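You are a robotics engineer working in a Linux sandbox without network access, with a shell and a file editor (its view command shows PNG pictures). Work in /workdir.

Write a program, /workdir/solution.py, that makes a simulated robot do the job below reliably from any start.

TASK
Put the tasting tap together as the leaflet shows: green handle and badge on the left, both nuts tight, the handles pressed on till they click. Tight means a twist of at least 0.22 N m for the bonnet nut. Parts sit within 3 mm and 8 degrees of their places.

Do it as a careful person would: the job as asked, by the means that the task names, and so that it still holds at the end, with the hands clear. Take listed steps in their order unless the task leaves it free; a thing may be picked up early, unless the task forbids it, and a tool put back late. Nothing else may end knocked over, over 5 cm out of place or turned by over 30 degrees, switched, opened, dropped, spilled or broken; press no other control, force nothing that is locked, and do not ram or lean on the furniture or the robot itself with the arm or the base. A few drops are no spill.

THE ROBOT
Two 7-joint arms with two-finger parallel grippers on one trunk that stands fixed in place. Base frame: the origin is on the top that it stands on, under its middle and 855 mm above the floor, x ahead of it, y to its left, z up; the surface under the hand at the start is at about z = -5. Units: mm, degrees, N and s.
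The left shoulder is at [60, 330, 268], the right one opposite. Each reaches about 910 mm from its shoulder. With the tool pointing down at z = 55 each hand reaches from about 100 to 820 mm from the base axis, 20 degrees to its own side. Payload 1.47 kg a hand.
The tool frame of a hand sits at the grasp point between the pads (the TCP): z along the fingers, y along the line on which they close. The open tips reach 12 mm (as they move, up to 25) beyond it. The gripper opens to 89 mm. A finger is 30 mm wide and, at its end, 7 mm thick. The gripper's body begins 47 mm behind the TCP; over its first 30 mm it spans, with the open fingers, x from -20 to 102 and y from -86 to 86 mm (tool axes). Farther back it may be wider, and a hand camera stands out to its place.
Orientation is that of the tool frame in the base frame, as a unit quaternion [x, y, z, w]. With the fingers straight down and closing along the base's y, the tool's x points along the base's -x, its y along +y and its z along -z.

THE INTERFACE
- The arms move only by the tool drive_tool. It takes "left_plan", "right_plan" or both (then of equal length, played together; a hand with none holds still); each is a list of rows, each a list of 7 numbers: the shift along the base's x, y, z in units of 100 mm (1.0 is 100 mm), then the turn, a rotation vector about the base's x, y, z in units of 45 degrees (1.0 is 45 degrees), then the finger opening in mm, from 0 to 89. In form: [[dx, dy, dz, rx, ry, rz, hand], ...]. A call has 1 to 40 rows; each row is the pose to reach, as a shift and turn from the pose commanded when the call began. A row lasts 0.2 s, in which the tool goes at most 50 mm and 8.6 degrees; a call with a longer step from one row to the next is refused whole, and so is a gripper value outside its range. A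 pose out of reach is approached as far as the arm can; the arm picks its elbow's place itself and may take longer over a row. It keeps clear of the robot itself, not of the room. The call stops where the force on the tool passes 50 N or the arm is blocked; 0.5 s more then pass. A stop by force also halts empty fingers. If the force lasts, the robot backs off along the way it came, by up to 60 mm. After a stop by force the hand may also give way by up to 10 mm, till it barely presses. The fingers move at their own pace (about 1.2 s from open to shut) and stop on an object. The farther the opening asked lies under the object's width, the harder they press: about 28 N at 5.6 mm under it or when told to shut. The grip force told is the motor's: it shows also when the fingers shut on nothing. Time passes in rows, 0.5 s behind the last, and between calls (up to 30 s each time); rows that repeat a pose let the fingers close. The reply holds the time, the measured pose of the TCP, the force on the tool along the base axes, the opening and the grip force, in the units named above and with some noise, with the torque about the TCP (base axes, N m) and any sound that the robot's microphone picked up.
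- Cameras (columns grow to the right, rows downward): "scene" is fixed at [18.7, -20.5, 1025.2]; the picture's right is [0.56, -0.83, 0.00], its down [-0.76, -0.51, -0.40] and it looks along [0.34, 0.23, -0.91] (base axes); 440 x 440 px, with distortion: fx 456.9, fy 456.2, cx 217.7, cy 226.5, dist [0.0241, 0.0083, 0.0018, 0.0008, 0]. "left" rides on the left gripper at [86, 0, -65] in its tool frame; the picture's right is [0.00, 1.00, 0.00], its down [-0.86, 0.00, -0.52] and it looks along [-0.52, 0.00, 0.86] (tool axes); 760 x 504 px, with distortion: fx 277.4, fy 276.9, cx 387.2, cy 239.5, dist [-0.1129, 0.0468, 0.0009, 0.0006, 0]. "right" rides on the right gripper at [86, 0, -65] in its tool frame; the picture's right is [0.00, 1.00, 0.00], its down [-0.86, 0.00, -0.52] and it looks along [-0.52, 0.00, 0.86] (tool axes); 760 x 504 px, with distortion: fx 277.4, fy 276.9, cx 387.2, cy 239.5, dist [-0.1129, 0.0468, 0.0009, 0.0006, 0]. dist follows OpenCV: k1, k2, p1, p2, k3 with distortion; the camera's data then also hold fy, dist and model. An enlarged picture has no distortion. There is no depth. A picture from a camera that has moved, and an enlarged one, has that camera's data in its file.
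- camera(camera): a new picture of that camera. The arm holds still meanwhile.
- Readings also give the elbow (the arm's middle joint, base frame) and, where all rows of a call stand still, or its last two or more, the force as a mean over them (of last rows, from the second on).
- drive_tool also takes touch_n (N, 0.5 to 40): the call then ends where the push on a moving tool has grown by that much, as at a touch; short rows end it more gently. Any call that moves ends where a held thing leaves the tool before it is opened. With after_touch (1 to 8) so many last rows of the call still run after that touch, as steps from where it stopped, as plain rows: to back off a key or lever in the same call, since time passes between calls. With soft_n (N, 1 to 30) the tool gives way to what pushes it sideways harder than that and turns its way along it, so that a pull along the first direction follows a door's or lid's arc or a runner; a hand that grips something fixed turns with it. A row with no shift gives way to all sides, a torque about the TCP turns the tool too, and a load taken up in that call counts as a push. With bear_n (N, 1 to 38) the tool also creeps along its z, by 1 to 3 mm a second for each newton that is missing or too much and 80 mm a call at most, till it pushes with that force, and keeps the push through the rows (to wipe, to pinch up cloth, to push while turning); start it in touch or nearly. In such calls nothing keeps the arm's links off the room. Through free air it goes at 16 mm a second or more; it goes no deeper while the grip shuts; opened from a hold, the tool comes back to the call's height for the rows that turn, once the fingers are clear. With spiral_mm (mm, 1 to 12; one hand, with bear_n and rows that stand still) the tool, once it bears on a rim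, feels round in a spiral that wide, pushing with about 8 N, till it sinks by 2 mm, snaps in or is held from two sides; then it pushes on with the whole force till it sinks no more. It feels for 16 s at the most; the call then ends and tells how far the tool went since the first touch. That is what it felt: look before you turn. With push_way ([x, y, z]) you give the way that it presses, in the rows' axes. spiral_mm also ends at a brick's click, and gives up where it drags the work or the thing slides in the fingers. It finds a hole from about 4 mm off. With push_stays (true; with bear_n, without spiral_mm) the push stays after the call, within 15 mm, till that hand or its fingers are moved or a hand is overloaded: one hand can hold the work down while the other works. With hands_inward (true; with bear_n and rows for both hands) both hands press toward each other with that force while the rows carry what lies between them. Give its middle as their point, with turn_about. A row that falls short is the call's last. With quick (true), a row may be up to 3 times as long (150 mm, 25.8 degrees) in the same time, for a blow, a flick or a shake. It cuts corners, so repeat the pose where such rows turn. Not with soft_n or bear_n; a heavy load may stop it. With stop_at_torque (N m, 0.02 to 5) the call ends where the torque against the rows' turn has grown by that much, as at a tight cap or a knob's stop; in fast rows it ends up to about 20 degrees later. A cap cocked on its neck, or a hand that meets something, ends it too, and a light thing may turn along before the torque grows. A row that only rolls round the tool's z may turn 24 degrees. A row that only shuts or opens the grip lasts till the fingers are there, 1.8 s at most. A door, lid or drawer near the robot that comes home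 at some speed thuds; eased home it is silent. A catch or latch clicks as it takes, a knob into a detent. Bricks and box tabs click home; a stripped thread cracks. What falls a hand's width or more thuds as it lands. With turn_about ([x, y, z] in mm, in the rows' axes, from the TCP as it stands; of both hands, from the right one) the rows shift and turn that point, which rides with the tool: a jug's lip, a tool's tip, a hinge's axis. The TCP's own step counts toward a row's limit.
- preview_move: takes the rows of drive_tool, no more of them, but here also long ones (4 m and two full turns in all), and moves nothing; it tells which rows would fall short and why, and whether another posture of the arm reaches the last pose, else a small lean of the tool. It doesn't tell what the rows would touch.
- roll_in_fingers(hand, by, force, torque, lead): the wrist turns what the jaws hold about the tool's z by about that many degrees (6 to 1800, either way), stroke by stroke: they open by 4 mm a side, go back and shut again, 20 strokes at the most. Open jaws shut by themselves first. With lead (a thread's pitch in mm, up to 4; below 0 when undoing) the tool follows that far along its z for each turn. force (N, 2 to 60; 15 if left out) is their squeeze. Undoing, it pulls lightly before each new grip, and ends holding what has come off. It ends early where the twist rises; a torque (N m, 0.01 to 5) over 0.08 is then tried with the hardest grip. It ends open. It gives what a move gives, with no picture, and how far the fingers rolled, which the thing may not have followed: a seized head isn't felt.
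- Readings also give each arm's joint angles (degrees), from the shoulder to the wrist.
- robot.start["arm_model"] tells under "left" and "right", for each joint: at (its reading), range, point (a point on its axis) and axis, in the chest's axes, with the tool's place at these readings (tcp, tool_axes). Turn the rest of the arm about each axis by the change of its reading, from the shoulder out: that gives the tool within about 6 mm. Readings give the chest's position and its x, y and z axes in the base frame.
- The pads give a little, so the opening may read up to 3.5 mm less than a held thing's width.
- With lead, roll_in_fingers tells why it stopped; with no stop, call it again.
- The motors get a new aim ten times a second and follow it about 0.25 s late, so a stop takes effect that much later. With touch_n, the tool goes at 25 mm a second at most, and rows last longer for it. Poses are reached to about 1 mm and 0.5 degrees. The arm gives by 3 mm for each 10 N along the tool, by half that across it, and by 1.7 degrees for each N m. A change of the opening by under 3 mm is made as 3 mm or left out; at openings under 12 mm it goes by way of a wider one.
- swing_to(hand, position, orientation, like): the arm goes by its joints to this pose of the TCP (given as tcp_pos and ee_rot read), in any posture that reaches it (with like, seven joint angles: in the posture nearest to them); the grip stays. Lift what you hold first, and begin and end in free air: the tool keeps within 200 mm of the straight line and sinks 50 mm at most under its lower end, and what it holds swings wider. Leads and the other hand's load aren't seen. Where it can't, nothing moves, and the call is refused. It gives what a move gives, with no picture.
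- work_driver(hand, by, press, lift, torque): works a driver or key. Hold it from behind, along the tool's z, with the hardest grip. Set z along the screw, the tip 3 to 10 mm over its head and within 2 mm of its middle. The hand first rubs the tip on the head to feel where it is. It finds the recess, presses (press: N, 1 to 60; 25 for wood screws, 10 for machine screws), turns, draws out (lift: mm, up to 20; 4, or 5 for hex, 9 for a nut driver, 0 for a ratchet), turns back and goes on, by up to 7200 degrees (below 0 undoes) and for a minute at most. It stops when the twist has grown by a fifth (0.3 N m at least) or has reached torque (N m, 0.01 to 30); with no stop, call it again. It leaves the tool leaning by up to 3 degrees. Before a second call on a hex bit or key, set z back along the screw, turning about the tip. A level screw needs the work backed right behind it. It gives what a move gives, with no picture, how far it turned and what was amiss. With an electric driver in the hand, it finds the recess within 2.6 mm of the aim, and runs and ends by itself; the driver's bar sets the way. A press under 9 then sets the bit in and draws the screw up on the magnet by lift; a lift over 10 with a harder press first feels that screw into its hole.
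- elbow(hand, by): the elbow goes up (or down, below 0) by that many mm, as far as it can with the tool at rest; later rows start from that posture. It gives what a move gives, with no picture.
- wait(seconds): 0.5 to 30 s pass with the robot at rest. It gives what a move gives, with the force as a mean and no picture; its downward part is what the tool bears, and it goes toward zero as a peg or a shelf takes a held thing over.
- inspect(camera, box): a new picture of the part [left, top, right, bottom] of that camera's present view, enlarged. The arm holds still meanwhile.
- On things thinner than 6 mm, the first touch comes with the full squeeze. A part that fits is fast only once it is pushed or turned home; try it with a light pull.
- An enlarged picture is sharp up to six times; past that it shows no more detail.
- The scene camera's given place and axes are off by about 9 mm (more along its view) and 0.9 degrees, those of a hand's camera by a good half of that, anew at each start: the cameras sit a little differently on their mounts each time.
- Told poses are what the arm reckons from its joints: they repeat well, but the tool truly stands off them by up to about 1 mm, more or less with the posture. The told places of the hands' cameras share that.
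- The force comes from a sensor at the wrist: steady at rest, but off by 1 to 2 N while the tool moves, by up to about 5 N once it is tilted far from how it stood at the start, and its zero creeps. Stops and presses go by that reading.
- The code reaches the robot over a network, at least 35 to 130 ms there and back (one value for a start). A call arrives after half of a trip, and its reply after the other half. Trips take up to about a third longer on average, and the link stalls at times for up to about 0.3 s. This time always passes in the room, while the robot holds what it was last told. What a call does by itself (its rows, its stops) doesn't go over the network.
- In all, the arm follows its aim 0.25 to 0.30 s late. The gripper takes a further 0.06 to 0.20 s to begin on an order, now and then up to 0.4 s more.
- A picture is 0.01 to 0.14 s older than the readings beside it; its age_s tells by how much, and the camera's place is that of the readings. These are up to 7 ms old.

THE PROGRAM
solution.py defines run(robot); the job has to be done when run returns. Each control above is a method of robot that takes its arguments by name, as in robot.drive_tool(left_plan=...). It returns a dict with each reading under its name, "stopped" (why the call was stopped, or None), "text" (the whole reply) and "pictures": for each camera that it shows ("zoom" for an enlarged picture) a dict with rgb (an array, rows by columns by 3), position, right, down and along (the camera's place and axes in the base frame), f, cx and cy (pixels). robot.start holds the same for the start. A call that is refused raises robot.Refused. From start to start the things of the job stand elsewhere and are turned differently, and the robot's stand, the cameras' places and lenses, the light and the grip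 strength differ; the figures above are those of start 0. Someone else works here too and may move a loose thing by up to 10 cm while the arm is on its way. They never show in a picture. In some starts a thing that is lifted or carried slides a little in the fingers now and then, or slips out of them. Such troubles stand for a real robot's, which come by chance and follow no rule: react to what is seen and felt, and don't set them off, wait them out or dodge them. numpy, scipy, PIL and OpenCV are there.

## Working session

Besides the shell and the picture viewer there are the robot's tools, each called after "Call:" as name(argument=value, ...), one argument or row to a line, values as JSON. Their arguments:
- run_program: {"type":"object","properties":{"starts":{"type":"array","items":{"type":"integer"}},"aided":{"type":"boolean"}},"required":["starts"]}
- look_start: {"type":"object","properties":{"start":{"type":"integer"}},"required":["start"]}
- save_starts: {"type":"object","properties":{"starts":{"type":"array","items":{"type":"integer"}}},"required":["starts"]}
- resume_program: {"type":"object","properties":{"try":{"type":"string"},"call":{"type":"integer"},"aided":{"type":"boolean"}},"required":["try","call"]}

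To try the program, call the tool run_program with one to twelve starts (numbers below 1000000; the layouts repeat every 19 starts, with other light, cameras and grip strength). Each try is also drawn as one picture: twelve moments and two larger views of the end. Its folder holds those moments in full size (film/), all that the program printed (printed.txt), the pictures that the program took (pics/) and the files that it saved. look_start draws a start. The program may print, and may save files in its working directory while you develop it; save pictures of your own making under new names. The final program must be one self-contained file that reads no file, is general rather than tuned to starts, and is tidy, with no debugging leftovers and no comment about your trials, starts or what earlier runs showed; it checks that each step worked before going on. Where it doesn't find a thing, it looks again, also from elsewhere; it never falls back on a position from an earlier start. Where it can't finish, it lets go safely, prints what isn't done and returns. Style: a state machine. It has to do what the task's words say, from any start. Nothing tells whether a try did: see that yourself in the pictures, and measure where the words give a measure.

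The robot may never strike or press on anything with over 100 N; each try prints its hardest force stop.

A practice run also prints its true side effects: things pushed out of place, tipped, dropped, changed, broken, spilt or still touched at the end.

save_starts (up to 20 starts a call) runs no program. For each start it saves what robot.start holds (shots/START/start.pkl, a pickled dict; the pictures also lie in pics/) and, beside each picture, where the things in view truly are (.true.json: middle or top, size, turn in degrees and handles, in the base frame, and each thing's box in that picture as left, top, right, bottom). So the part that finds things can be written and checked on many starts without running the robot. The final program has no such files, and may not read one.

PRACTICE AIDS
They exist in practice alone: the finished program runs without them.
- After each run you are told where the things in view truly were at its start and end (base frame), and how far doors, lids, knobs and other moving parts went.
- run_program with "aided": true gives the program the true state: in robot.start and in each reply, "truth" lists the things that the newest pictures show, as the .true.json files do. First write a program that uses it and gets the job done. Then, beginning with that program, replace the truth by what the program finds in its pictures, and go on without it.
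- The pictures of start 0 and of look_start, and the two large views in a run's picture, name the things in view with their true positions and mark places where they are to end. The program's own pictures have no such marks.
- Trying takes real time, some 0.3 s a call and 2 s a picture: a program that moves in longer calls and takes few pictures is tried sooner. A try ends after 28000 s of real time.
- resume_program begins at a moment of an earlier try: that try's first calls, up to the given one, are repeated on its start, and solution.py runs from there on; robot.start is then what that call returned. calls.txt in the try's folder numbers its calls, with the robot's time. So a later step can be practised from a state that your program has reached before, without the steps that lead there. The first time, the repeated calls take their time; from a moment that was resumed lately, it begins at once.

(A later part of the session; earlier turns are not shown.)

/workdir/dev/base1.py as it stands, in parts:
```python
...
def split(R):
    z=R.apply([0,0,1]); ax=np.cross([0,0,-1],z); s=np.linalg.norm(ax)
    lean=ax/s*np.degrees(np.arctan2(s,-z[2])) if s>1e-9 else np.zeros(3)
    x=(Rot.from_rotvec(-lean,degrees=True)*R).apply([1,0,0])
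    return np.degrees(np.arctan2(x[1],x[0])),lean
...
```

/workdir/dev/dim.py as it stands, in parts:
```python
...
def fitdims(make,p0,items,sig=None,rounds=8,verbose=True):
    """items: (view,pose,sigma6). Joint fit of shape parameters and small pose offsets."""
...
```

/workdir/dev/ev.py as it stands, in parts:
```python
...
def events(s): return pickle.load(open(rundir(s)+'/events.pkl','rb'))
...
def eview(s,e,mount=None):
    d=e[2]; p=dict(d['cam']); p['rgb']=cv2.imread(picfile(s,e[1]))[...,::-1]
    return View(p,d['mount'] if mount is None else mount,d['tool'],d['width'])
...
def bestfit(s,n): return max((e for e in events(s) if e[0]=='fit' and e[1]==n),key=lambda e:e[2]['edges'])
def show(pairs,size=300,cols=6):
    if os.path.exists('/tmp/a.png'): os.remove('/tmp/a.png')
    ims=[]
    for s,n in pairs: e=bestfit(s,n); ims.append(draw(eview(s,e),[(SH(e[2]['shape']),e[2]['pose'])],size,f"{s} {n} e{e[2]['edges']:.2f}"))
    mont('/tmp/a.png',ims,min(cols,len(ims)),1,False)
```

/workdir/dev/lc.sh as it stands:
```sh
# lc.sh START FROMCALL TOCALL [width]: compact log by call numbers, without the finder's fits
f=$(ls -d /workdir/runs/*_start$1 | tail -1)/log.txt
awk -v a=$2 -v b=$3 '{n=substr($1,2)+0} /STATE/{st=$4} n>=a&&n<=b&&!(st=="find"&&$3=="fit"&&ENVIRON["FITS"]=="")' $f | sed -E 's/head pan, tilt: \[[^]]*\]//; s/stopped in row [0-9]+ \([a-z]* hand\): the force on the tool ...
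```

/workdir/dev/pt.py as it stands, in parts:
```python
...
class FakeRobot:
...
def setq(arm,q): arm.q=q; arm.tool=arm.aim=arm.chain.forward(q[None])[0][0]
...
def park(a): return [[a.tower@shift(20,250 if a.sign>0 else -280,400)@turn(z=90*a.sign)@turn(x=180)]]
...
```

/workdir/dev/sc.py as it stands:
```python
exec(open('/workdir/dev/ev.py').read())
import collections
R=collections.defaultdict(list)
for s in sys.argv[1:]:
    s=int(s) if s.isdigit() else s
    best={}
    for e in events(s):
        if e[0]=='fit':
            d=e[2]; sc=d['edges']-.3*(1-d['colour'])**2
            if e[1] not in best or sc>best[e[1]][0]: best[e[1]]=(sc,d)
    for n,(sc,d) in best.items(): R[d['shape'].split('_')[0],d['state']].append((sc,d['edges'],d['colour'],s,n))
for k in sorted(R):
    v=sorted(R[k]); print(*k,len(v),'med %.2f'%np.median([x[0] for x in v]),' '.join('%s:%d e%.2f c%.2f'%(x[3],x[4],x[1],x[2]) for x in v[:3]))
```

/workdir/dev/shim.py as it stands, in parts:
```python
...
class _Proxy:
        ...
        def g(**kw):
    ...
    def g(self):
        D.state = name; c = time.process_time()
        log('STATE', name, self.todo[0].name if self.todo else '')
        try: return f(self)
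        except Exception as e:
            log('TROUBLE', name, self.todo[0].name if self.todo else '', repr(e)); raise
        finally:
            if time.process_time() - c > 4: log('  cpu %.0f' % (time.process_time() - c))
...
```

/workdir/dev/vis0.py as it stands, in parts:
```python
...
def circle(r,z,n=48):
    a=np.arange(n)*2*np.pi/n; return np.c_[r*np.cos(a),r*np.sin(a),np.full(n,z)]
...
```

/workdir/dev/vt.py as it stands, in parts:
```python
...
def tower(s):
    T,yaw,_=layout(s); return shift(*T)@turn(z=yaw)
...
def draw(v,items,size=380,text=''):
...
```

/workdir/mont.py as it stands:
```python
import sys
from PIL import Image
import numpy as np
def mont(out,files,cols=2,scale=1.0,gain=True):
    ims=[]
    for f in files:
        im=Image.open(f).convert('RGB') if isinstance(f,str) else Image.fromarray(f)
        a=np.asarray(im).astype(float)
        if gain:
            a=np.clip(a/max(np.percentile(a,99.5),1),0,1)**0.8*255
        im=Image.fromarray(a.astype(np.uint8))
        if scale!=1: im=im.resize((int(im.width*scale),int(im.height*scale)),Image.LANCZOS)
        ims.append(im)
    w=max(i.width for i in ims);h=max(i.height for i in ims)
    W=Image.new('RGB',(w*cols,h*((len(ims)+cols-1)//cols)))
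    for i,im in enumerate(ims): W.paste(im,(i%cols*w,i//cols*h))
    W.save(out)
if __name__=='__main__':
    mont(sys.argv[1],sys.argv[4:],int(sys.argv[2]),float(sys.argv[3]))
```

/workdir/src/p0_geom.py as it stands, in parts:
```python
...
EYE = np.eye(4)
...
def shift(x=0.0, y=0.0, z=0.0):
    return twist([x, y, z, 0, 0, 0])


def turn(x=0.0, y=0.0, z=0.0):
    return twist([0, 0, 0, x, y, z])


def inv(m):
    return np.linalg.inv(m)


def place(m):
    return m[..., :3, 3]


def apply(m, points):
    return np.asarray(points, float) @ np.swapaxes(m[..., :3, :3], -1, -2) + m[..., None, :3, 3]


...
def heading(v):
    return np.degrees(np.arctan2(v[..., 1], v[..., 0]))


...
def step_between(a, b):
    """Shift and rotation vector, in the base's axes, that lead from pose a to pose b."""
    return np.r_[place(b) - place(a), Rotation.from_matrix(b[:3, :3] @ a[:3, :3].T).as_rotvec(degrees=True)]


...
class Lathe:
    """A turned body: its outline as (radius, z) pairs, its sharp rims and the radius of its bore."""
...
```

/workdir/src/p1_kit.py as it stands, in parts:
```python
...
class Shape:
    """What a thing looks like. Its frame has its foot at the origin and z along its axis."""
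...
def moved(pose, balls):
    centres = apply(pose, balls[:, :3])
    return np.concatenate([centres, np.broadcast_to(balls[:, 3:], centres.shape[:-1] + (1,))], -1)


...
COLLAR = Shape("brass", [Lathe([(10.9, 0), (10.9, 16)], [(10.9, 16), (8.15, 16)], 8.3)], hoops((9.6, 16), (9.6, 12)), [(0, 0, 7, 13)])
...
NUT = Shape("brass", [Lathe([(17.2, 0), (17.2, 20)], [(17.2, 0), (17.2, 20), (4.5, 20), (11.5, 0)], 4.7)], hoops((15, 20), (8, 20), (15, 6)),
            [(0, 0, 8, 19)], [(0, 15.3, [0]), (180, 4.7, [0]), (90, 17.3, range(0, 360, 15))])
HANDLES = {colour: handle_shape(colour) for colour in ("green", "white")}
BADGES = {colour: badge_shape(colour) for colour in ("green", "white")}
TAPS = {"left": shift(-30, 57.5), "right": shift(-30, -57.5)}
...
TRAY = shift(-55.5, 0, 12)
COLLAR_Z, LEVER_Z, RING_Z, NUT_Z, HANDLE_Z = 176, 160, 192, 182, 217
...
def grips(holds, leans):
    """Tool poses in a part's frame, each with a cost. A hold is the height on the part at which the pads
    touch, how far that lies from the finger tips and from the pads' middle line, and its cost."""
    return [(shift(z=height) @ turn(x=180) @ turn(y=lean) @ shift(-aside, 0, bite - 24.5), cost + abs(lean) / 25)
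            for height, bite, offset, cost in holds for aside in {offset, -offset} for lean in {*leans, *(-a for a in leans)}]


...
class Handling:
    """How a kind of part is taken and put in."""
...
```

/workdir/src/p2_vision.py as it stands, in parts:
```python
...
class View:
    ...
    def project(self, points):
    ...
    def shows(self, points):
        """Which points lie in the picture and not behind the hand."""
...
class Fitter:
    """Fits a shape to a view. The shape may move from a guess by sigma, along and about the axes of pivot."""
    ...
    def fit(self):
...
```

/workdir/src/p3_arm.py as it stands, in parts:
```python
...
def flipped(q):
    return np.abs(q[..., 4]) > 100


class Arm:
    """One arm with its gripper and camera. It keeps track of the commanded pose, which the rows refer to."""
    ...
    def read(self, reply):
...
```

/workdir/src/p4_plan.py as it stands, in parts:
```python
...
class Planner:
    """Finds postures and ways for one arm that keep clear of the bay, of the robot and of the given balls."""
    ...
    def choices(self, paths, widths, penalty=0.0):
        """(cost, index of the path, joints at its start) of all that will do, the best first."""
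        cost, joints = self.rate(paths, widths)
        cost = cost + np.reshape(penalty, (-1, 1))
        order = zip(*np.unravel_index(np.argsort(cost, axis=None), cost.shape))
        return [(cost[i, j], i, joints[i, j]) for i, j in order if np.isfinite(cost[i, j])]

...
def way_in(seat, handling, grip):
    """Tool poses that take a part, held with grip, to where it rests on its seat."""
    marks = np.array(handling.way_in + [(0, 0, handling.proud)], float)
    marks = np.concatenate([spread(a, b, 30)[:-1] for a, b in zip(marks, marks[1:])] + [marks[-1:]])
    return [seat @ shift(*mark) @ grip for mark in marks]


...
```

View /workdir/runs/021_start39/film.png

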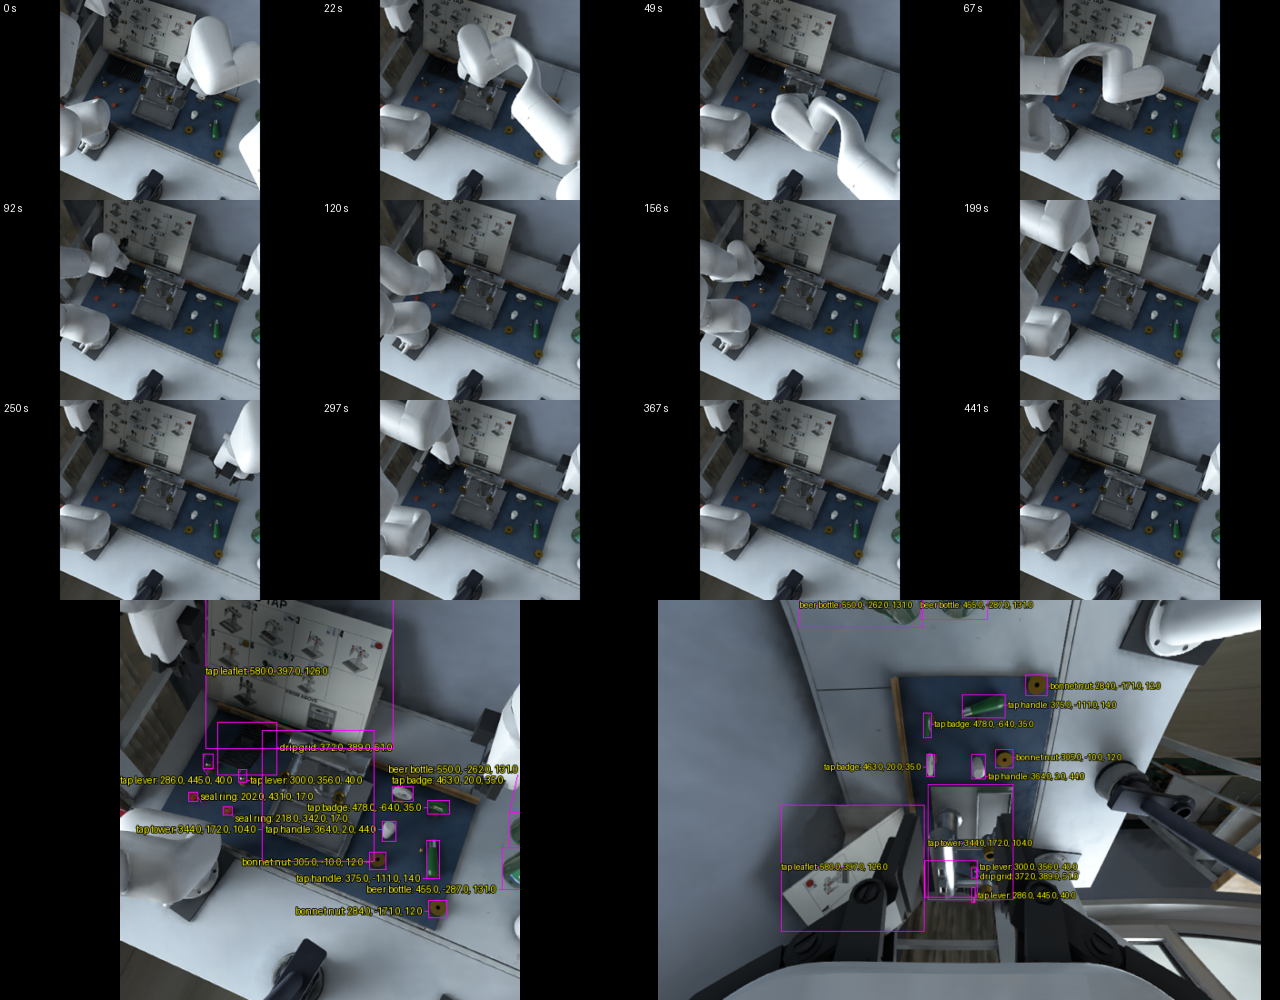

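```bash
cd /workdir && Q=1 sh dev/lc.sh 39 100 175 150 | grep -v "drive l.* w 8.0 $" | grep -v "w 28.2 T" | awk '!($2=="fit" && $1==p){print} {p=($2=="fit")?$1:""}'; cat dev/pt.py | head -40; python - <<'E'
exec(open('/workdir/dev/vt.py').read())
for s in range(19): print(s,[step_between(EYE,tower(k))[[0,1,2,5]].round(0).tolist() for k in (s,s+19,s+38)])
E
```

```text
[100] approach drip grid
[101] drive l (19.9,249.6,399.9 t0.0@-90 x@90) q [-20 -36 0 120 0 96 80] w 28.2 
[102] swing l (53.3,249.9,113.3 t11.6@-180 x@-0) q [-35 -30 20 167 22 32 -24] w 28.2 dq 0 
[102] grasp drip grid
[104] fit GRID (71.3,250.1,0.5 t0.5@-155 x@0) [0.9 0.6 -1.2] e0.78 c0.97 s0.72
[107] fit GRID (71.1,249.9,0.2 t0.4@-76 x@0) [-0.2 -0.2 -0.3] e0.75 c0.92 s0.75
[112] carry drip grid
[114] fit GRID (71.0,249.3,69.4 t0.6@-49 x@-0) [-0. -0. -0.5] e0.67 c1.00 s0.60
[116] swing l (195.1,41.6,458.5 t74.3@153 x@35) q [21 -33 0 139 88 -3 -59] F [-0.5 -1.2 -1.3] w 8.0 dq 1 
[116] REFUSED swing_to it found no way there; nothing
[116] TROUBLE carry drip grid Refused('it found no way there; nothing')
[116] recover drip grid
[117] carry drip grid
[119] fit GRID (236.7,25.7,469.1 t64.0@147 x@19) [-0.4 -0.1 0.5] e0.67 c0.12 s0.42
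[119] TROUBLE carry drip grid Trouble("the drip grid isn't seen in the fingers")
[119] recover drip grid
[120] set_down drip grid
[121] swing l (70.0,200.0,299.9 t0.2@-95 x@-90) q [-8 -30 -1 133 0 78 -89] w 8.0 dq 1 
[122] swing l (69.7,227.7,462.3 t11.3@90 x@-89) q [-18 -22 -3 100 10 104 -98] w 8.0 dq 2 
[123] drive l (70.2,227.8,104.4 t11.5@88 x@-89) q [-16 -14 -4 154 15 44 -110] F [0.5 -0.4 4.4] w 9.0 
[124] drive l (70.0,227.9,89.8 t11.6@87 x@-89) q [-15 -12 -4 155 16 41 -111] F [-0.1 -0.5 1.5] w 10.2 T TOUCH
[125] drive l (69.6,227.7,89.7 t11.3@91 x@-89) q [-15 -13 -4 156 16 40 -111] w 24.0 
[126] drive l (69.0,227.1,102.8 t11.3@91 x@-89) q [-15 -15 -4 155 15 43 -110] w 24.0 
[126] find drip grid
[127] swing l (19.5,249.6,399.5 t0.1@130 x@90) q [-20 -36 1 120 0 96 80] w 24.0 dq 1 
[143] swing r (20.2,-280.2,400.2 t0.2@-5 x@-90) q [31 -9 2 98 0 91 113] w 40.0 dq 2 
[152] swing l (-40.4,95.0,400.0 t0.2@-147 x@165) q [-23 -49 21 123 16 103 169] w 24.0 dq 1 
exec(open('/workdir/dev/vt.py').read())
import time
class FakeRobot:
    def __init__(s,n): s.start=pickle.load(open(f'/workdir/shots/{n}/start.pkl','rb'))
def setq(arm,q): arm.q=q; arm.tool=arm.aim=arm.chain.forward(q[None])[0][0]
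HD={1:(196,),2:(132,241),3:(-12,),5:(187,),7:(155,-72),8:(-84,-62),9:(197,206),10:(123,-85),11:(111,),15:(196,100),17:(156,),18:(31,)}
def parts(n):
    T=tower(n); out=[]
    for t in layout(n)[2]:
        c=np.array(t['centre']); p=apply(inv(T),[c])[0]
        if t['name']=='bonnet nut':
            d=(-1,0) if p[0]<-140 else (0,-1); R=turn(z=heading(T[:3,0])+heading(np.array(d)))@turn(y=t['tilt']); out.append([NUT,shift(*c)@R@shift(z=-10)])
        if t['name']=='tap handle': out.append([HANDLES['white' if p[1]>-190 else 'green'],shift(*c)@turn(z=heading(T[:3,0])+(HD[n][int(p[1]>-190)] if t['tilt']>20 else 0))@turn(y=t['tilt'])@shift(z=-42)])
    for sh,p in((GRID,(90,225,0)),(LEVER,(-10,190,0)),(LEVER,(-10,280,0)),(RING,(-95,190,12)),(RING,(-95,280,12)),(BADGES['green'],(90,-255,0)),(BADGES['white'],(90,-170,0))): out.append([sh,T@shift(*p)])
    return out
def park(a): return [[a.tower@shift(20,250 if a.sign>0 else -280,400)@turn(z=90*a.sign)@turn(x=180)]]
def test(n):
    r=FakeRobot(n); A={h:Arm(r,h) for h in('left','right')}; T=tower(n); P=parts(n); done=[]; o=f'{n}:'; t0=time.time()
    for a in A.values(): a.tower=T
    oth=lambda a:A['right' if a.side=='left' else 'left']
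    hold=moved(T,np.array([(-10,190,8,16),(-10,280,8,16),(-95,190,8,10),(-95,280,8,10),(90,-255,8,15),(90,-170,8,15),(-10,-255,18,6),(-10,-170,18,6),(-10,-255,8,6),(-10,-170,8,6)],float))
    balls=lambda ex=None,tap=0: np.concatenate([hold if ex is None or ex[1][2,2]<.9 else hold[np.linalg.norm(hold[:,:2]-place(ex[1])[:2],axis=1)>12]]+[moved(p[1],p[0].balls) for p in P if p is not ex]+[moved(T@s.seat,s.shape.balls) for s in done if s.tap!=tap]+[moved(T@TAPS[k]@shift(z=COLLAR_Z),COLLAR.balls) for k in TAPS if k!=tap])
    def gopark(a):
        pl=Planner(a,oth(a),balls()); ch=sorted(pl.choices(np.array(park(a)),[60]),key=lambda c:c[0]+apart(a.q,c[2]))
        for c in ch[:8]:
            if pl.route(a.q,c[2],60) is not None: setq(a,c[2]); return ''
        return ' NOPARK'+a.side
    a=A['left']; over=apply(inv(T),[place(a.tool)])[0,1]-250
    for k in range(int(max(over,0)/10)): setq(a,a.chain.follow(a.q[None],shift(*(-10*T[:3,1]))@a.tool)[0])
    for a in A.values(): o+=gopark(a)
    for st in leaflet():
        c=[p for p in P if p[0] is st.shape]
        if not c: o+=' (none)'; continue
        p=c[0]; a=A['left' if apply(inv(T),[place(p[1])])[0,1]>0 else 'right']
        if st.name=='left bonnet nut': o+=gopark(A['left'])
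        tk=Planner(a,oth(a),balls(p)); pu=Planner(a,oth(a),balls(p,st.tap or 0)); ok=None; w=st.handling.width+20
        tr=transfers(tk,pu,p[1],T@st.seat,st.handling,w)
        if not tr or tr[0].cost>8: w-=11; tr=transfers(tk,pu,p[1],T@st.seat,st.handling,w); o+=' -'
        for k,t in enumerate(tr[:10]):
            r1=tk.route(a.q,t.take_q,w); r2=r1 and tk.route(t.take_q,t.put_q,st.handling.width,moved(inv(t.take_grip),st.shape.balls))
0 [[354.0, 173.0, 4.0, 4.0], [354.0, 173.0, 7.0, 4.0], [354.0, 173.0, 0.0, 4.0]]
1 [[345.0, 172.0, 6.0, 10.0], [345.0, 172.0, 5.0, 10.0], [345.0, 172.0, 2.0, 10.0]]
2 [[294.0, 88.0, 5.0, 1.0], [345.0, 38.0, -1.0, 1.0], [294.0, 88.0, 6.0, 1.0]]
3 [[364.0, 108.0, 6.0, 13.0], [364.0, 108.0, 7.0, 13.0], [364.0, 108.0, 0.0, 13.0]]
4 [[392.0, 73.0, -1.0, 3.0], [392.0, 73.0, 2.0, 3.0], [392.0, 73.0, 1.0, 3.0]]
5 [[367.0, 77.0, 0.0, 8.0], [367.0, 77.0, 9.0, 8.0], [367.0, 77.0, 0.0, 8.0]]
6 [[371.0, 78.0, 4.0, 9.0], [371.0, 78.0, 3.0, 9.0], [371.0, 78.0, 6.0, 9.0]]
7 [[329.0, 215.0, 0.0, 9.0], [329.0, 215.0, -1.0, 9.0], [328.0, 215.0, 2.0, 9.0]]
8 [[402.0, 30.0, 7.0, -6.0], [402.0, 30.0, 0.0, -6.0], [402.0, 30.0, 2.0, -6.0]]
9 [[333.0, 25.0, 9.0, -7.0], [333.0, 25.0, 8.0, -7.0], [333.0, 25.0, 3.0, -7.0]]
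10 [[403.0, 96.0, 6.0, -0.0], [403.0, 96.0, 8.0, -0.0], [403.0, 96.0, 6.0, -0.0]]
11 [[379.0, 87.0, 0.0, 7.0], [380.0, 87.0, -1.0, 7.0], [379.0, 87.0, 7.0, 7.0]]
12 [[339.0, 40.0, 5.0, -7.0], [339.0, 40.0, 2.0, -7.0], [339.0, 40.0, 5.0, -7.0]]
13 [[372.0, -53.0, 2.0, -15.0], [372.0, -53.0, 6.0, -15.0], [372.0, -53.0, -1.0, -15.0]]
14 [[353.0, -29.0, 7.0, -12.0], [353.0, -29.0, 2.0, -12.0], [353.0, -29.0, 1.0, -12.0]]
15 [[329.0, 93.0, 6.0, 5.0], [329.0, 93.0, 2.0, 5.0], [329.0, 93.0, -0.0, 5.0]]
16 [[336.0, 65.0, 2.0, -2.0], [336.0, 65.0, 1.0, -2.0], [336.0, 65.0, 2.0, -2.0]]
17 [[372.0, 78.0, 7.0, 5.0], [372.0, 78.0, 2.0, 5.0], [372.0, 78.0, 5.0, 5.0]]
18 [[344.0, 169.0, 6.0, 11.0], [344.0, 169.0, 6.0, 11.0], [344.0, 169.0, 9.0, 11.0]]
```

```bash
cd /workdir && python - <<'E'
exec(open('/workdir/dev/pt.py').read().split("def park(a)")[0])
r=FakeRobot(0); print(r.start['arm_model']['left'])
for n in (0,1,7,18,2,15):
    A={h:Arm(r,h) for h in('left','right')}; T=tower(n)
    for a in A.values(): a.tower=T
    setq(A['right'],np.array([31,-9,2,98,0,91,113.]))
    a=A['left']; a.chain.limits[3,1]=185
    pl=Planner(a,A['right'],np.concatenate([moved(T@TAPS[k]@shift(z=COLLAR_Z),COLLAR.balls) for k in TAPS]))
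    out=[]
    for h,b,off in((24,5,9),(24,4,13),(24,8,18),(24,8,22),(24,8,24)):
        for lean in(0,3,6,9,12):
            G=[turn(z=s)@g for g,_ in grips([(h,b,off,0)],(lean,)) for s in(0,180)]
            ch=[c for c in pl.choices(np.array([way_in(T@TRAY,Handling([],(),8,0,[(0,0,24)]),g) for g in G]),[22]) if not flipped(c[2])]
            if ch: out.append(f'  off{off} lean{lean} cost {ch[0][0]:.1f} cam@{heading(G[ch[0][1]][:3,0]):.0f} q{ch[0][2].round()}')
    print(n,*out[:1],*out[-9::2],sep='\n')
E
grep -h "left" runs/007_start7/printed.txt | head -12 | cut -c1-200
```

```text
{'at': [-52.74, -18.11, 14.35, 103.1, 4.46, 94.45, 141.3], 'range': [[-175.0, 175.0], [-116.0, 118.0], [-175.0, 175.0], [-3.0, 181.0], [-175.0, 175.0], [-95.0, 178.0], [-175.0, 175.0]], 'point': [[60.0, 330.0, 0.0], [60.0, 330.0, 0.0], [4.9, 257.5, 278.5], [44.5, 288.1, 294.3], [309.9, 493.3, 398.0], [309.9, 493.3, 398.0], [369.3, 540.8, 301.0]], 'axis': [[0.0, 0.0, -1.0], [-0.7959, 0.6054, 0.0], [0.1882, 0.2474, -0.9505], [-0.6284, 0.7741, 0.0771], [-0.7778, -0.6237, -0.0778], [-0.6256, 0.7802, -0.0004], [-0.0005, 0.0002, 1.0]], 'slides': [False, False, False, False, False, False, False], 'tcp': [369.3, 540.8, 151.2], 'tool_axes': [[-1.0, -0.0003, -0.0005], [-0.0003, 1.0, -0.0002], [0.0005, -0.0002, -1.0]]}
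0
  off9 lean12 cost 3.6 cam@180 q[  40.  -28.   -2.  173.  -20.   27. -121.]
  off9 lean12 cost 3.6 cam@180 q[  40.  -28.   -2.  173.  -20.   27. -121.]
  off13 lean12 cost 2.1 cam@180 q[  41.  -29.   -2.  174.  -20.   28. -121.]
  off22 lean0 cost 3.3 cam@180 q[  37.  -24.   -0.  168.    0.   36. -140.]
  off24 lean0 cost 2.6 cam@180 q[  37.  -24.   -0.  168.    0.   37. -139.]
1
  off9 lean12 cost 3.6 cam@180 q[  43.  -28.   -2.  172.  -21.   30. -111.]
  off9 lean12 cost 3.6 cam@180 q[  43.  -28.   -2.  172.  -21.   30. -111.]
  off13 lean12 cost 2.1 cam@180 q[  44.  -29.   -2.  173.  -21.   31. -110.]
  off22 lean0 cost 3.3 cam@180 q[  40.  -25.   -0.  168.    0.   37. -130.]
  off24 lean0 cost 2.6 cam@180 q[  40.  -25.   -0.  168.    0.   37. -130.]
7
  off9 lean12 cost 4.4 cam@180 q[   2.  -55.   59.  178.   53.   45. -164.]
  off9 lean12 cost 4.4 cam@180 q[   2.  -55.   59.  178.   53.   45. -164.]
  off13 lean12 cost 2.9 cam@180 q[   3.  -57.   59.  178.   54.   46. -163.]
  off22 lean0 cost 3.4 cam@180 q[  34.  -34.   -0.  175.    0.   39. -137.]
  off24 lean0 cost 2.7 cam@180 q[  34.  -35.   -0.  175.    0.   40. -137.]
18
  off9 lean12 cost 3.6 cam@180 q[  44.  -27.   -2.  172.  -21.   30. -109.]
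  off9 lean12 cost 3.6 cam@180 q[  44.  -27.   -2.  172.  -21.   30. -109.]
  off13 lean12 cost 2.1 cam@180 q[  45.  -28.   -2.  172.  -21.   31. -108.]
  off22 lean0 cost 3.3 cam@180 q[  40.  -24.   -0.  167.    0.   37. -129.]
  off24 lean0 cost 2.6 cam@180 q[  41.  -24.   -0.  167.    0.   37. -128.]
2
  off9 lean12 cost 3.7 cam@180 q[  45.  -23.   17.  168.   -8.   29. -111.]
  off9 lean12 cost 3.7 cam@180 q[  45.  -23.   17.  168.   -8.   29. -111.]
  off13 lean12 cost 2.3 cam@180 q[  46.  -24.   17.  169.   -8.   29. -110.]
  off22 lean0 cost 3.4 cam@180 q[  40.  -21.   19.  164.   11.   36. -130.]
  off24 lean0 cost 2.6 cam@180 q[  41.  -21.   19.  164.   11.   36. -130.]
15
  off9 lean12 cost 3.6 cam@180 q[  38.  -18.   18.  164.  -11.   28. -110.]
  off9 lean12 cost 3.6 cam@180 q[  38.  -18.   18.  164.  -11.   28. -110.]
  off13 lean12 cost 2.1 cam@180 q[  39.  -19.   18.  164.  -10.   28. -109.]
  off22 lean0 cost 3.3 cam@180 q[  34.  -16.   19.  160.    9.   36. -129.]
  off24 lean0 cost 2.6 cam@180 q[  34.  -16.   19.  160.    9.   36. -129.]
left [355. 422. 330.] 9 err [-0.   0.6  0.4] [0.2 0.  0.2] [-17.3, -33.1, 0.0, 130.1, -0.2, 82.9, -7.8] []
left [367. 450. 120.] 9 err [0.1 0.1 0.2] [-0.4 -0.1 -0.1] [-16.1, -27.3, -7.8, 167.6, 1.7, 24.1, -15.7] []
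left [367. 450.  41.] 9 err [-0.3  0.1 -0.8] [ 0.3  0.1 -0. ] [1.1, -6.7, -20.8, 169.7, 15.6, 1.0, -26.3] []
left [367. 450.  41.] 9 err [-0.1 -0.2  0.5] [-0.1 -0.3 -0.2] [3.3, -7.2, -22.9, 169.8, 17.3, 0.9, -27.8] []
left [367. 449.  42.] 9 err [-0.1 -0.1 -0.1] [0. 0. 0.] [3.4, -7.1, -23.0, 169.8, 17.3, 0.9, -27.9] []
left [367. 450. 120.] 9 err [ 0.  -0.1  0.2] [-0.1  0.3 -0.1] [-16.9, -27.2, -6.6, 167.5, 1.7, 24.3, -15.3] []
left [355. 422. 280.] 9 err [-0.1 -0.  -0.5] [ 0.  -0.2  0.3] [-16.9, -33.6, -0.4, 138.8, -0.2, 74.6, -7.6] []
left [210. 196. 280.] 9 err [-0.3  0.3  0.3] [ 0.2  0.4 -0.3] [-1.2, -65.9, 24.6, 149.3, 22.2, 94.5, 20.1] []
left [210. 196. 150.] 9 err [ 1.2  0.2 -0.4] [-0.3 -0.2  0.1] [9.4, -78.7, 41.3, 173.6, 37.7, 75.9, 23.7] []
stop stopped in row 2 (left hand): the arm was blocked (forearm on something outside); the commanded pose is now the measured one
left [210. 196. 115.] 9 err [2.  9.2 1.3] [0.9 0.7 1.7] [68.0, -68.6, -18.9, 181.8, -36.0, 66.0, 86.3] ['the left forearm leant on something, up to 139 N', 'hardest press of base, trunk or arm so far:
stop stopped in row 2 (left hand): the arm was blocked (forearm on something outside); the commanded pose is now the measured one
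```

```bash
cd /workdir && cat > dev/slips.py <<'E'
exec(open('/workdir/dev/ev.py').read())
for s in sys.argv[1:]:
    s=int(s) if s.isdigit() else s; best={}; out=[]
    for e in events(s):
        if e[0]=='fit' and e[2]['state'] in('carry','insert') and e[2]['sigma'][3]>0:
            if e[1] not in best or e[2]['edges']>best[e[1]]['edges']+.04: best[e[1]]=e[2]
    for n,d in best.items():
        k=inv(d['tool']@shift(z=18)); m=step_between(EYE,k@d['pose']@inv(d['guess'])@inv(k))
        if np.abs(m[:3]).max()>1.2 or np.abs(m[3:]).max()>1.5: out.append(f"{n} {d['shape']} {m.round(1).tolist()} e{d['edges']:.2f}")
    print(s,len(best),*out,sep='; ')
E
python dev/slips.py 51 52 46 42 43 39; FITS=1 sh dev/lc.sh 42 248 300 | grep -v "fit [HB]\| s0.[0-3]\|w 34.8 $" | awk '!($2=="fit" && $1==p){print} {p=($2=="fit")?$1:""}'; python -c "
exec(open('dev/ev.py').read())
show([(42,250),(42,260),(42,273),(42,276)],300,6)" 
```

```text
51; 12
52; 10; 66 GRID [-1.2, -0.3, 0.4, 0.1, 0.3, 0.1] e0.80
46; 22; 425 HANDLE_white [-1.3, 0.6, 2.5, -0.2, -0.7, 0.4] e0.80; 431 HANDLE_white [-0.1, -0.2, -2.7, -0.5, 3.3, -1.1] e0.83
42; 23; 376 BADGE_green [-0.2, -0.1, 0.6, 0.3, -11.8, -0.6] e0.88; 411 BADGE_white [0.1, -0.1, 0.8, -0.1, -11.6, -0.1] e0.95; 482 HANDLE_white [-1.0, -0.2, 1.8, 0.2, 0.7, -0.0] e0.83
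43; 29; 340 BADGE_green [-1.2, 0.2, -0.0, -0.3, 13.7, -0.5] e0.83; 372 BADGE_white [-0.4, 0.3, 0.8, 0.3, -8.8, 0.4] e0.96; 377 BADGE_white [-0.6, 0.2, 2.8, 0.1, 0.7, -0.7] e0.91; 498 HANDLE_white [-0.8, 0.4, 2.0, 0.1, -0.1, -0.0] e0.80; 503 HANDLE_white [-0.3, -0.4, -1.5, 0.0, 0.3, 0.0] e0.71
39; 3
[250] fit NUT (-47.8,-348.2,-9.8 t6.0@-47 x@0) [0.2 -0.2 -0.7] e0.53 c1.00 s0.52
[254] approach right bonnet nut
[254] TROUBLE approach right bonnet nut Trouble('the right bonnet nut is out of reach')
[254] recover right bonnet nut
[255] drive r (19.6,-279.8,459.8 t0.0@-90 x@-90) w 52.9 
[256] drive r (19.7,-279.8,459.7 t0.0@-90 x@-90) w 40.0 
[256] find right bonnet nut
[257] swing r (20.4,-279.5,400.0 t0.0@-90 x@-90) w 40.0 dq 1 
[260] fit NUT (-48.8,-348.1,-9.5 t8.5@-34 x@0) [-0.8 -0.1 -0.4] e0.47 c0.98 s0.46
[264] approach right bonnet nut
[265] drive r (20.1,-280.4,400.2 t0.0@-90 x@-90) w 54.1 
[266] swing r (-48.7,-357.5,244.2 t7.0@-135 x@179) w 54.1 dq 0 
[267] drive r (-48.9,-356.3,94.2 t6.8@-135 x@179) w 54.1 
[267] grasp right bonnet nut
[269] fit NUT (-44.9,-340.8,-1.6 t29.5@-89 x@-2) [3.9 7.3 7.9] e0.93 c0.95 s0.80
[270] drive r (-49.5,-375.3,58.6 t31.4@-113 x@172) F [0.1 -0.4 -1.2] w 54.1 T 
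[272] fit NUT (-44.9,-340.3,-1.2 t29.5@-90 x@-2) [0. 0.5 0.4] e0.93 c0.93 s0.93
[273] drive r (-48.9,-357.0,28.9 t31.4@-113 x@173) F [0.2 -0.7 -1.] w 54.1 T 
[274] drive r (-48.9,-357.1,28.9 t31.4@-113 x@173) F [0.4 -0.7 -1.1] w 34.7 
[275] drive r (-48.9,-357.1,28.9 t31.4@-113 x@173) F [0.1 -1. -1.] w 34.7 
[276] drive r (-49.1,-357.5,58.6 t31.4@-113 x@173) F [0.3 -0.6 -2.2] w 34.7 
[277] drive r (-50.2,-391.9,89.4 t31.4@-113 x@173) F [-0.1 -0.8 -1.6] w 34.7 
[277] carry right bonnet nut
[279] fit NUT (-46.0,-375.1,59.2 t29.7@-90 x@-2) [0. -0.4 0.2] e0.95 c1.00 s0.93
[279] cpu 7
[279] set_down right bonnet nut
[280] swing r (-122.7,-209.3,104.1 t40.6@-81 x@-55) F [-0.2 -0.9 -2.2] w 34.7 dq 2 
[281] drive r (-109.1,-202.4,36.1 t40.6@-81 x@-55) F [0.1 -0.7 -1.2] w 34.7 T TOUCH
[282] drive r (-109.1,-202.4,36.1 t40.6@-81 x@-55) F [0. -0.2 -1.3] w 48.3 
[283] drive r (-122.9,-209.4,104.2 t40.5@-81 x@-55) F [0.5 -0.7 -1.1] w 48.3 
[283] find right bonnet nut
[284] swing r (19.9,-280.7,400.3 t0.1@43 x@-90) w 48.3 dq 1 
[287] fit NUT (-108.6,-184.6,21.1 t179.6@101 x@180) [3.4 -4.6 1.1] e0.63 c0.75 s0.58
[291] approach right bonnet nut
[292] drive r (20.1,-280.2,399.9 t0.1@43 x@-90) w 54.5 
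[293] swing r (-109.0,-184.9,99.4 t0.3@-88 x@-120) w 54.5 dq 2 
[293] cpu 5
[293] grasp right bonnet nut
[295] fit NUT (-108.5,-183.3,-1.1 t0.3@-92 x@-0) [0.1 1.3 -2.4] e0.92 c0.84 s0.90
[296] drive r (-108.4,-184.0,62.3 t0.3@-88 x@-120) w 54.5 T 
[298] fit NUT (-109.6,-182.1,-0.9 t0.3@-91 x@-0) [-1. 1.1 0.2] e0.08 c0.00 s-0.22
[298] TROUBLE grasp right bonnet nut Trouble('the right bonnet nut is no longer where it was')
[298] recover right bonnet nut
[299] drive r (-109.0,-183.7,122.4 t0.3@-88 x@-120) w 54.5 
[300] drive r (-109.0,-183.7,122.3 t0.3@-88 x@-120) w 40.5 
[300] check right bonnet nutTraceback (most recent call last):
  File "<string>", line 3, in <module>
    show([(42,250),(42,260),(42,273),(42,276)],300,6)
    ~~~~^^^^^^^^^^^^^^^^^^^^^^^^^^^^^^^^^^^^^^^^^^^^^
  File "<string>", line 25, in show
  File "<string>", line 21, in bestfit
ValueError: max() iterable argument is empty
```

```bash
cd /workdir
python -c "
exec(open('dev/ev.py').read())
show([(43,405),(43,415),(43,452),(43,464),(43,480),(43,488),(43,498),(43,512)],400,4)"
```

```text
(no output)
```

View /tmp/a.png

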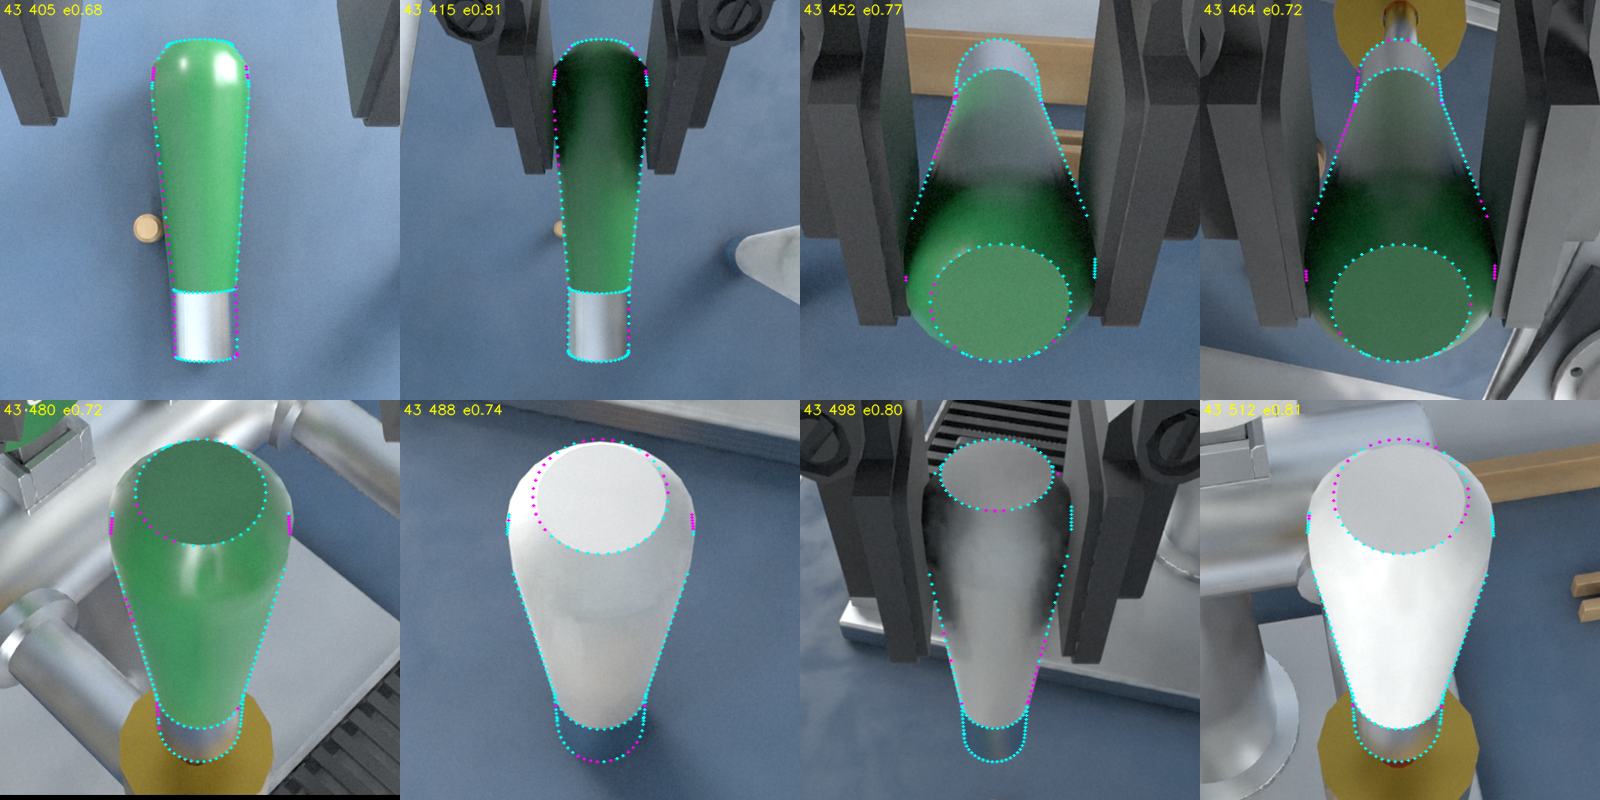

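```bash
cd /workdir && rm -f /tmp/a.png; cat >> dev/dim.py <<'E'
def gather(runs,shape,states):
    for s in runs:
        best={}
        for e in events(s):
            if e[0]=='fit' and e[2]['shape'].startswith(shape) and e[2]['state'] in states and e[2]['edges']>max(.5,best.get(e[1],(0,0,{'edges':0}))[2]['edges']): best[e[1]]=e
        for e in best.values(): yield s,e,inv(e[2]['tower'])@e[2]['pose']
E
python - <<'E'
exec(open('/workdir/dev/dim.py').read())
def handle(p):
    r0,z1,r1,r2,r3,z3,r4,z4,r5,H=p
    return Shape("green",[Lathe([(r0,0),(r0,z1),(r1,z1+.01),(r2,45),(r3,z3),(r4,z4),(r5,H)],[(r0,0),(r1,z1+.01),(r5,H)])],HANDLES['green'].core,[])
items=[]
for s,e,m in gather((42,43,46),'HANDLE',('grasp','check')):
    T=e[2]['tower']; g=inv(T)@e[2]['guess']
    if m[2,2]<.5: items.append((eview(s,e),e[2]['pose'],(1,1,1,1,1,1)))
    elif m[2,3]<50: items.append((eview(s,e),T@shift(-10,-170 if m[1,3]>-200 else -255,0),(.7,.7,.2,.1,.1,0)))
    elif abs(g[2,3]-217)<.1: items.append((eview(s,e),T@g,(.5,.5,.2,.1,.1,0)))
p,P=fitdims(handle,[8.6,18,8.8,11.2,13.4,72,12.5,79,8.5,84],items,rounds=12,verbose=False); print(len(items),p)
print([ '%.2f'%Fitter(v,handle(p),m,(1,1,1,1,1,1)).fit().edges for (v,_,_),m in zip(items,P)]); print(np.array([place(a)-place(i[1]) for a,i in zip(P,items)]).T)
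ims=[draw(items[k][0],[(handle(p),P[k])],300) for k in (0,2,6,8,13)]
def nut(p):
    R,ri,z0,z1=p
    return Shape("brass", [Lathe([(R, z0), (R, z1)], [(R,z0),(R, z1), (ri, z1)], 4.8)], NUT.core, [])
for st in (('grasp',),('check','tighten')):
  items=[]
  for s,e,m in gather((42,43,46,51),'NUT',st):
    if e[2]['edges']>.8 and m[2,2]>.99: items.append((eview(s,e),e[2]['tower']@shift(m[0,3],m[1,3],0) if m[2,3]<50 else e[2]['guess'],(1,1,.2,.1,.1,0) if m[2,3]<50 else (.3,.3,.2,.1,.1,0)))
  p,P=fitdims(nut,[17.2,4.5,0,20],items,sig=[1,1,.2,.2],verbose=False); print(st,len(items),p)
def badge(p):
    R,zc,h,Rr=p
    return Shape('green',[Lathe([(R,-h+1),(R,h-1)],[(Rr,-h),(Rr,h)],at=shift(z=zc)@turn(y=90))],BADGES['green'].core,[])
items=[]
for s,e,m in gather((42,43,46),'BADGE',('grasp','check')):
    items.append((eview(s,e),e[2]['tower']@(shift(90,-170 if m[1,3]>-200 else -255,0) if m[2,3]<50 else shift(60,27*np.sign(m[1,3]),190)),(.5,.5,.2,.3,.5,.5)))
p,P=fitdims(badge,[23.5,40.5,4,22.8],items,rounds=12,verbose=False); print(len(items),p); print(np.array([place(a)-place(i[1]) for a,i in zip(P,items)]).T)
ims+=[draw(items[k][0],[(badge(p),P[k])],300) for k in (0,2,4)]
e=bestfit(42,376); ims.append(draw(eview(42,e),[(BADGES['green'],e[2]['guess'])],300))
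e=bestfit(42,411); ims.append(draw(eview(42,e),[(BADGES['white'],e[2]['guess'])],300))
mont('/tmp/a.png',ims,5,1,False)
E
```

```text
20 [ 8.83 18.2   8.96 11.28 13.38 69.86 13.34 77.65  8.87 83.7 ]
['0.91', '0.90', '0.93', '0.84', '0.96', '0.93', '0.96', '0.82', '0.83', '0.89', '0.90', '0.87', '0.88', '0.90', '0.90', '0.91', '0.90', '0.94', '0.94', '0.91']
[[-0.29 -0.18  0.13 -0.24 -0.12 -0.19  0.07  0.05 -0.01 -0.26  1.37 -0.71  0.36  0.31 -0.47 -0.51  0.07 -0.67  0.12  0.02]
 [-0.29  0.19  0.73 -0.33 -0.3  -1.2  -0.86 -0.62 -0.46 -0.46  0.33 -0.17  0.12  0.08 -1.04 -1.04  0.35  1.71  0.13 -1.15]
 [-0.04 -0.27 -0.1   0.11 -0.14  0.06  0.14  0.05 -0.39 -0.19 -1.14 -0.03  0.11  0.11  0.78  0.57 -0.23 -1.43 -0.66  0.16]]
('grasp',) 16 [17.12  4.57 -0.04 19.74]
('check', 'tighten') 19 [17.09  4.59  0.12 19.9 ]
18 [23.4  40.33  4.03 22.14]
[[ 0.49 -0.12  0.61  0.01 -0.07 -0.14  0.25 -0.02 -0.37 -0.47 -0.61 -0.75  0.23 -0.68  0.52 -0.87  0.14 -0.73]
 [-0.06 -0.11  0.2  -0.32 -0.41 -0.59  1.    0.96  0.15  0.6   0.56  0.07  0.29  0.41  0.16  0.03  0.09 -0.35]
 [ 0.13 -0.17 -0.31  0.2   0.12 -0.15  0.07 -0.02 -0.28  0.17  0.14  0.07  0.12 -0.14 -0.24  0.24  0.13 -0.04]]
```

View /tmp/a.png

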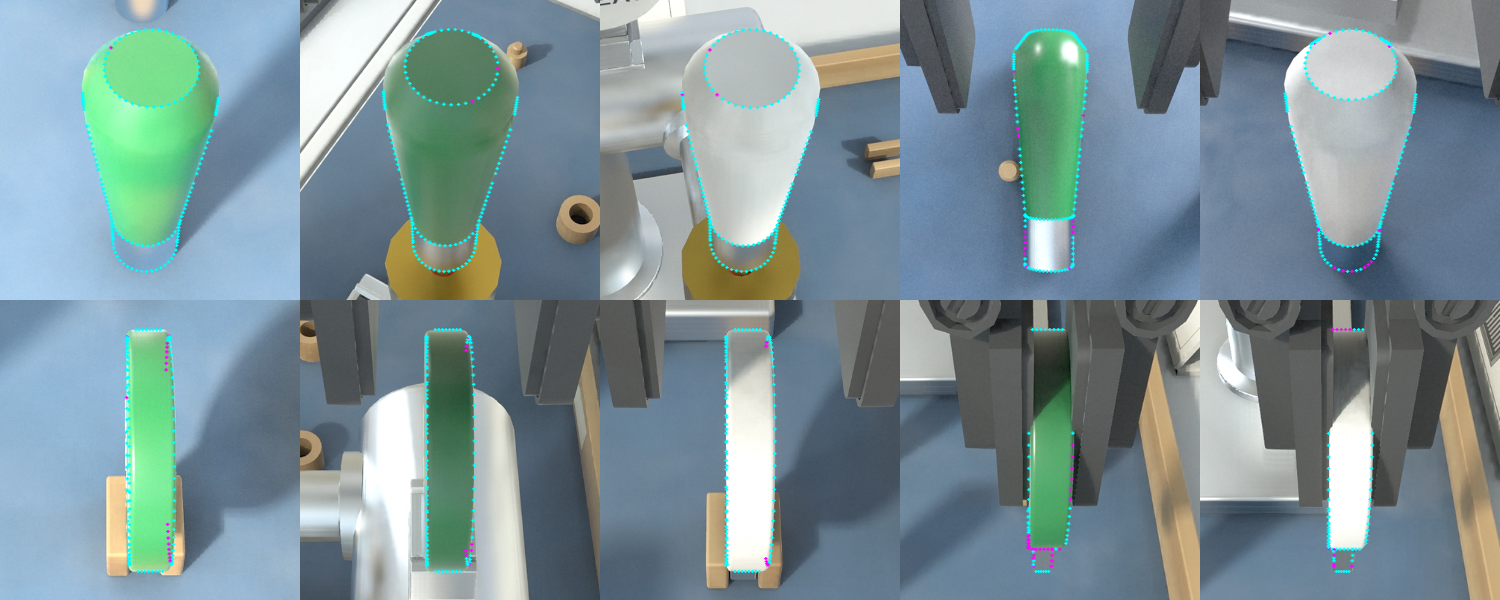

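```bash
cd /workdir && rm -f /tmp/a.png; python - <<'E'
exec(open('/workdir/dev/dim.py').read())
def crop(v,pts,size=400,marks=()):
    im=(np.clip(v.rgb/np.percentile(v.rgb,99.5),0,1)**.9*255).astype(np.uint8); U=v.project(pts); c=(U.min(0)+U.max(0))/2; r=(U.max(0)-U.min(0)).max()*.62; k=size/2/r
    M=np.array([[-k,0,size/2+k*c[0]],[0,-k,size/2+k*c[1]]]); im=cv2.warpAffine(im,M,(size,size),flags=cv2.INTER_CUBIC)
    for u in (v.project(marks) if len(marks) else ()): cv2.circle(im,tuple(np.rint((M@np.r_[u,1])*16).astype(int).tolist()),24,(255,0,0),-1,cv2.LINE_AA,4)
    return im
ims=[]
for s,e,m in list(gather((42,46),'BADGE',('insert',)))[:3:2]:
    P=apply(e[2]['guess'],list(product((-2.5,2.5),(-8,8),(0,6)))); ims.append(crop(eview(s,e),P,marks=P))
for s,e,m in list(gather((42,46),'SLOT',('insert',)))[:3:2]:
    F=e[2]['tower']@shift(60,27*np.sign(m[1,3]),190)
    P=apply(F,list(product((-7,7),(-12.5,12.5),(14,)))+list(product((-3,3),(-8.5,8.5),(12,)))); ims.append(crop(eview(s,e),P,marks=P))
for s,e,m in list(gather((42,),'COLLARS',('calibrate',)))[:10]:
    v=eview(s,e); F=e[2]['tower']@shift(60,27,190); P=apply(F,list(product((-7,7),(-12.5,12.5),(14,))))
    if v.shows(P).all() and len(ims)<6: ims.append(crop(v,np.r_[P,P-[0,0,12]],marks=P))
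for s,e,m in list(gather((42,43),'HANDLE',('check','find')))[::-1]:
    v=eview(s,e)
    for y in(-170,-255):
        F=e[2]['tower']@shift(90,y,0); P=apply(F,list(product((-8,-3,3,8),(-15,15),(10,))))
        if v.shows(P).all() and len(ims)<8: ims.append(crop(v,np.r_[P,P-[0,0,12]],marks=P))
mont('/tmp/a.png',ims,4,1,False)
E
```

```text
(no output)
```

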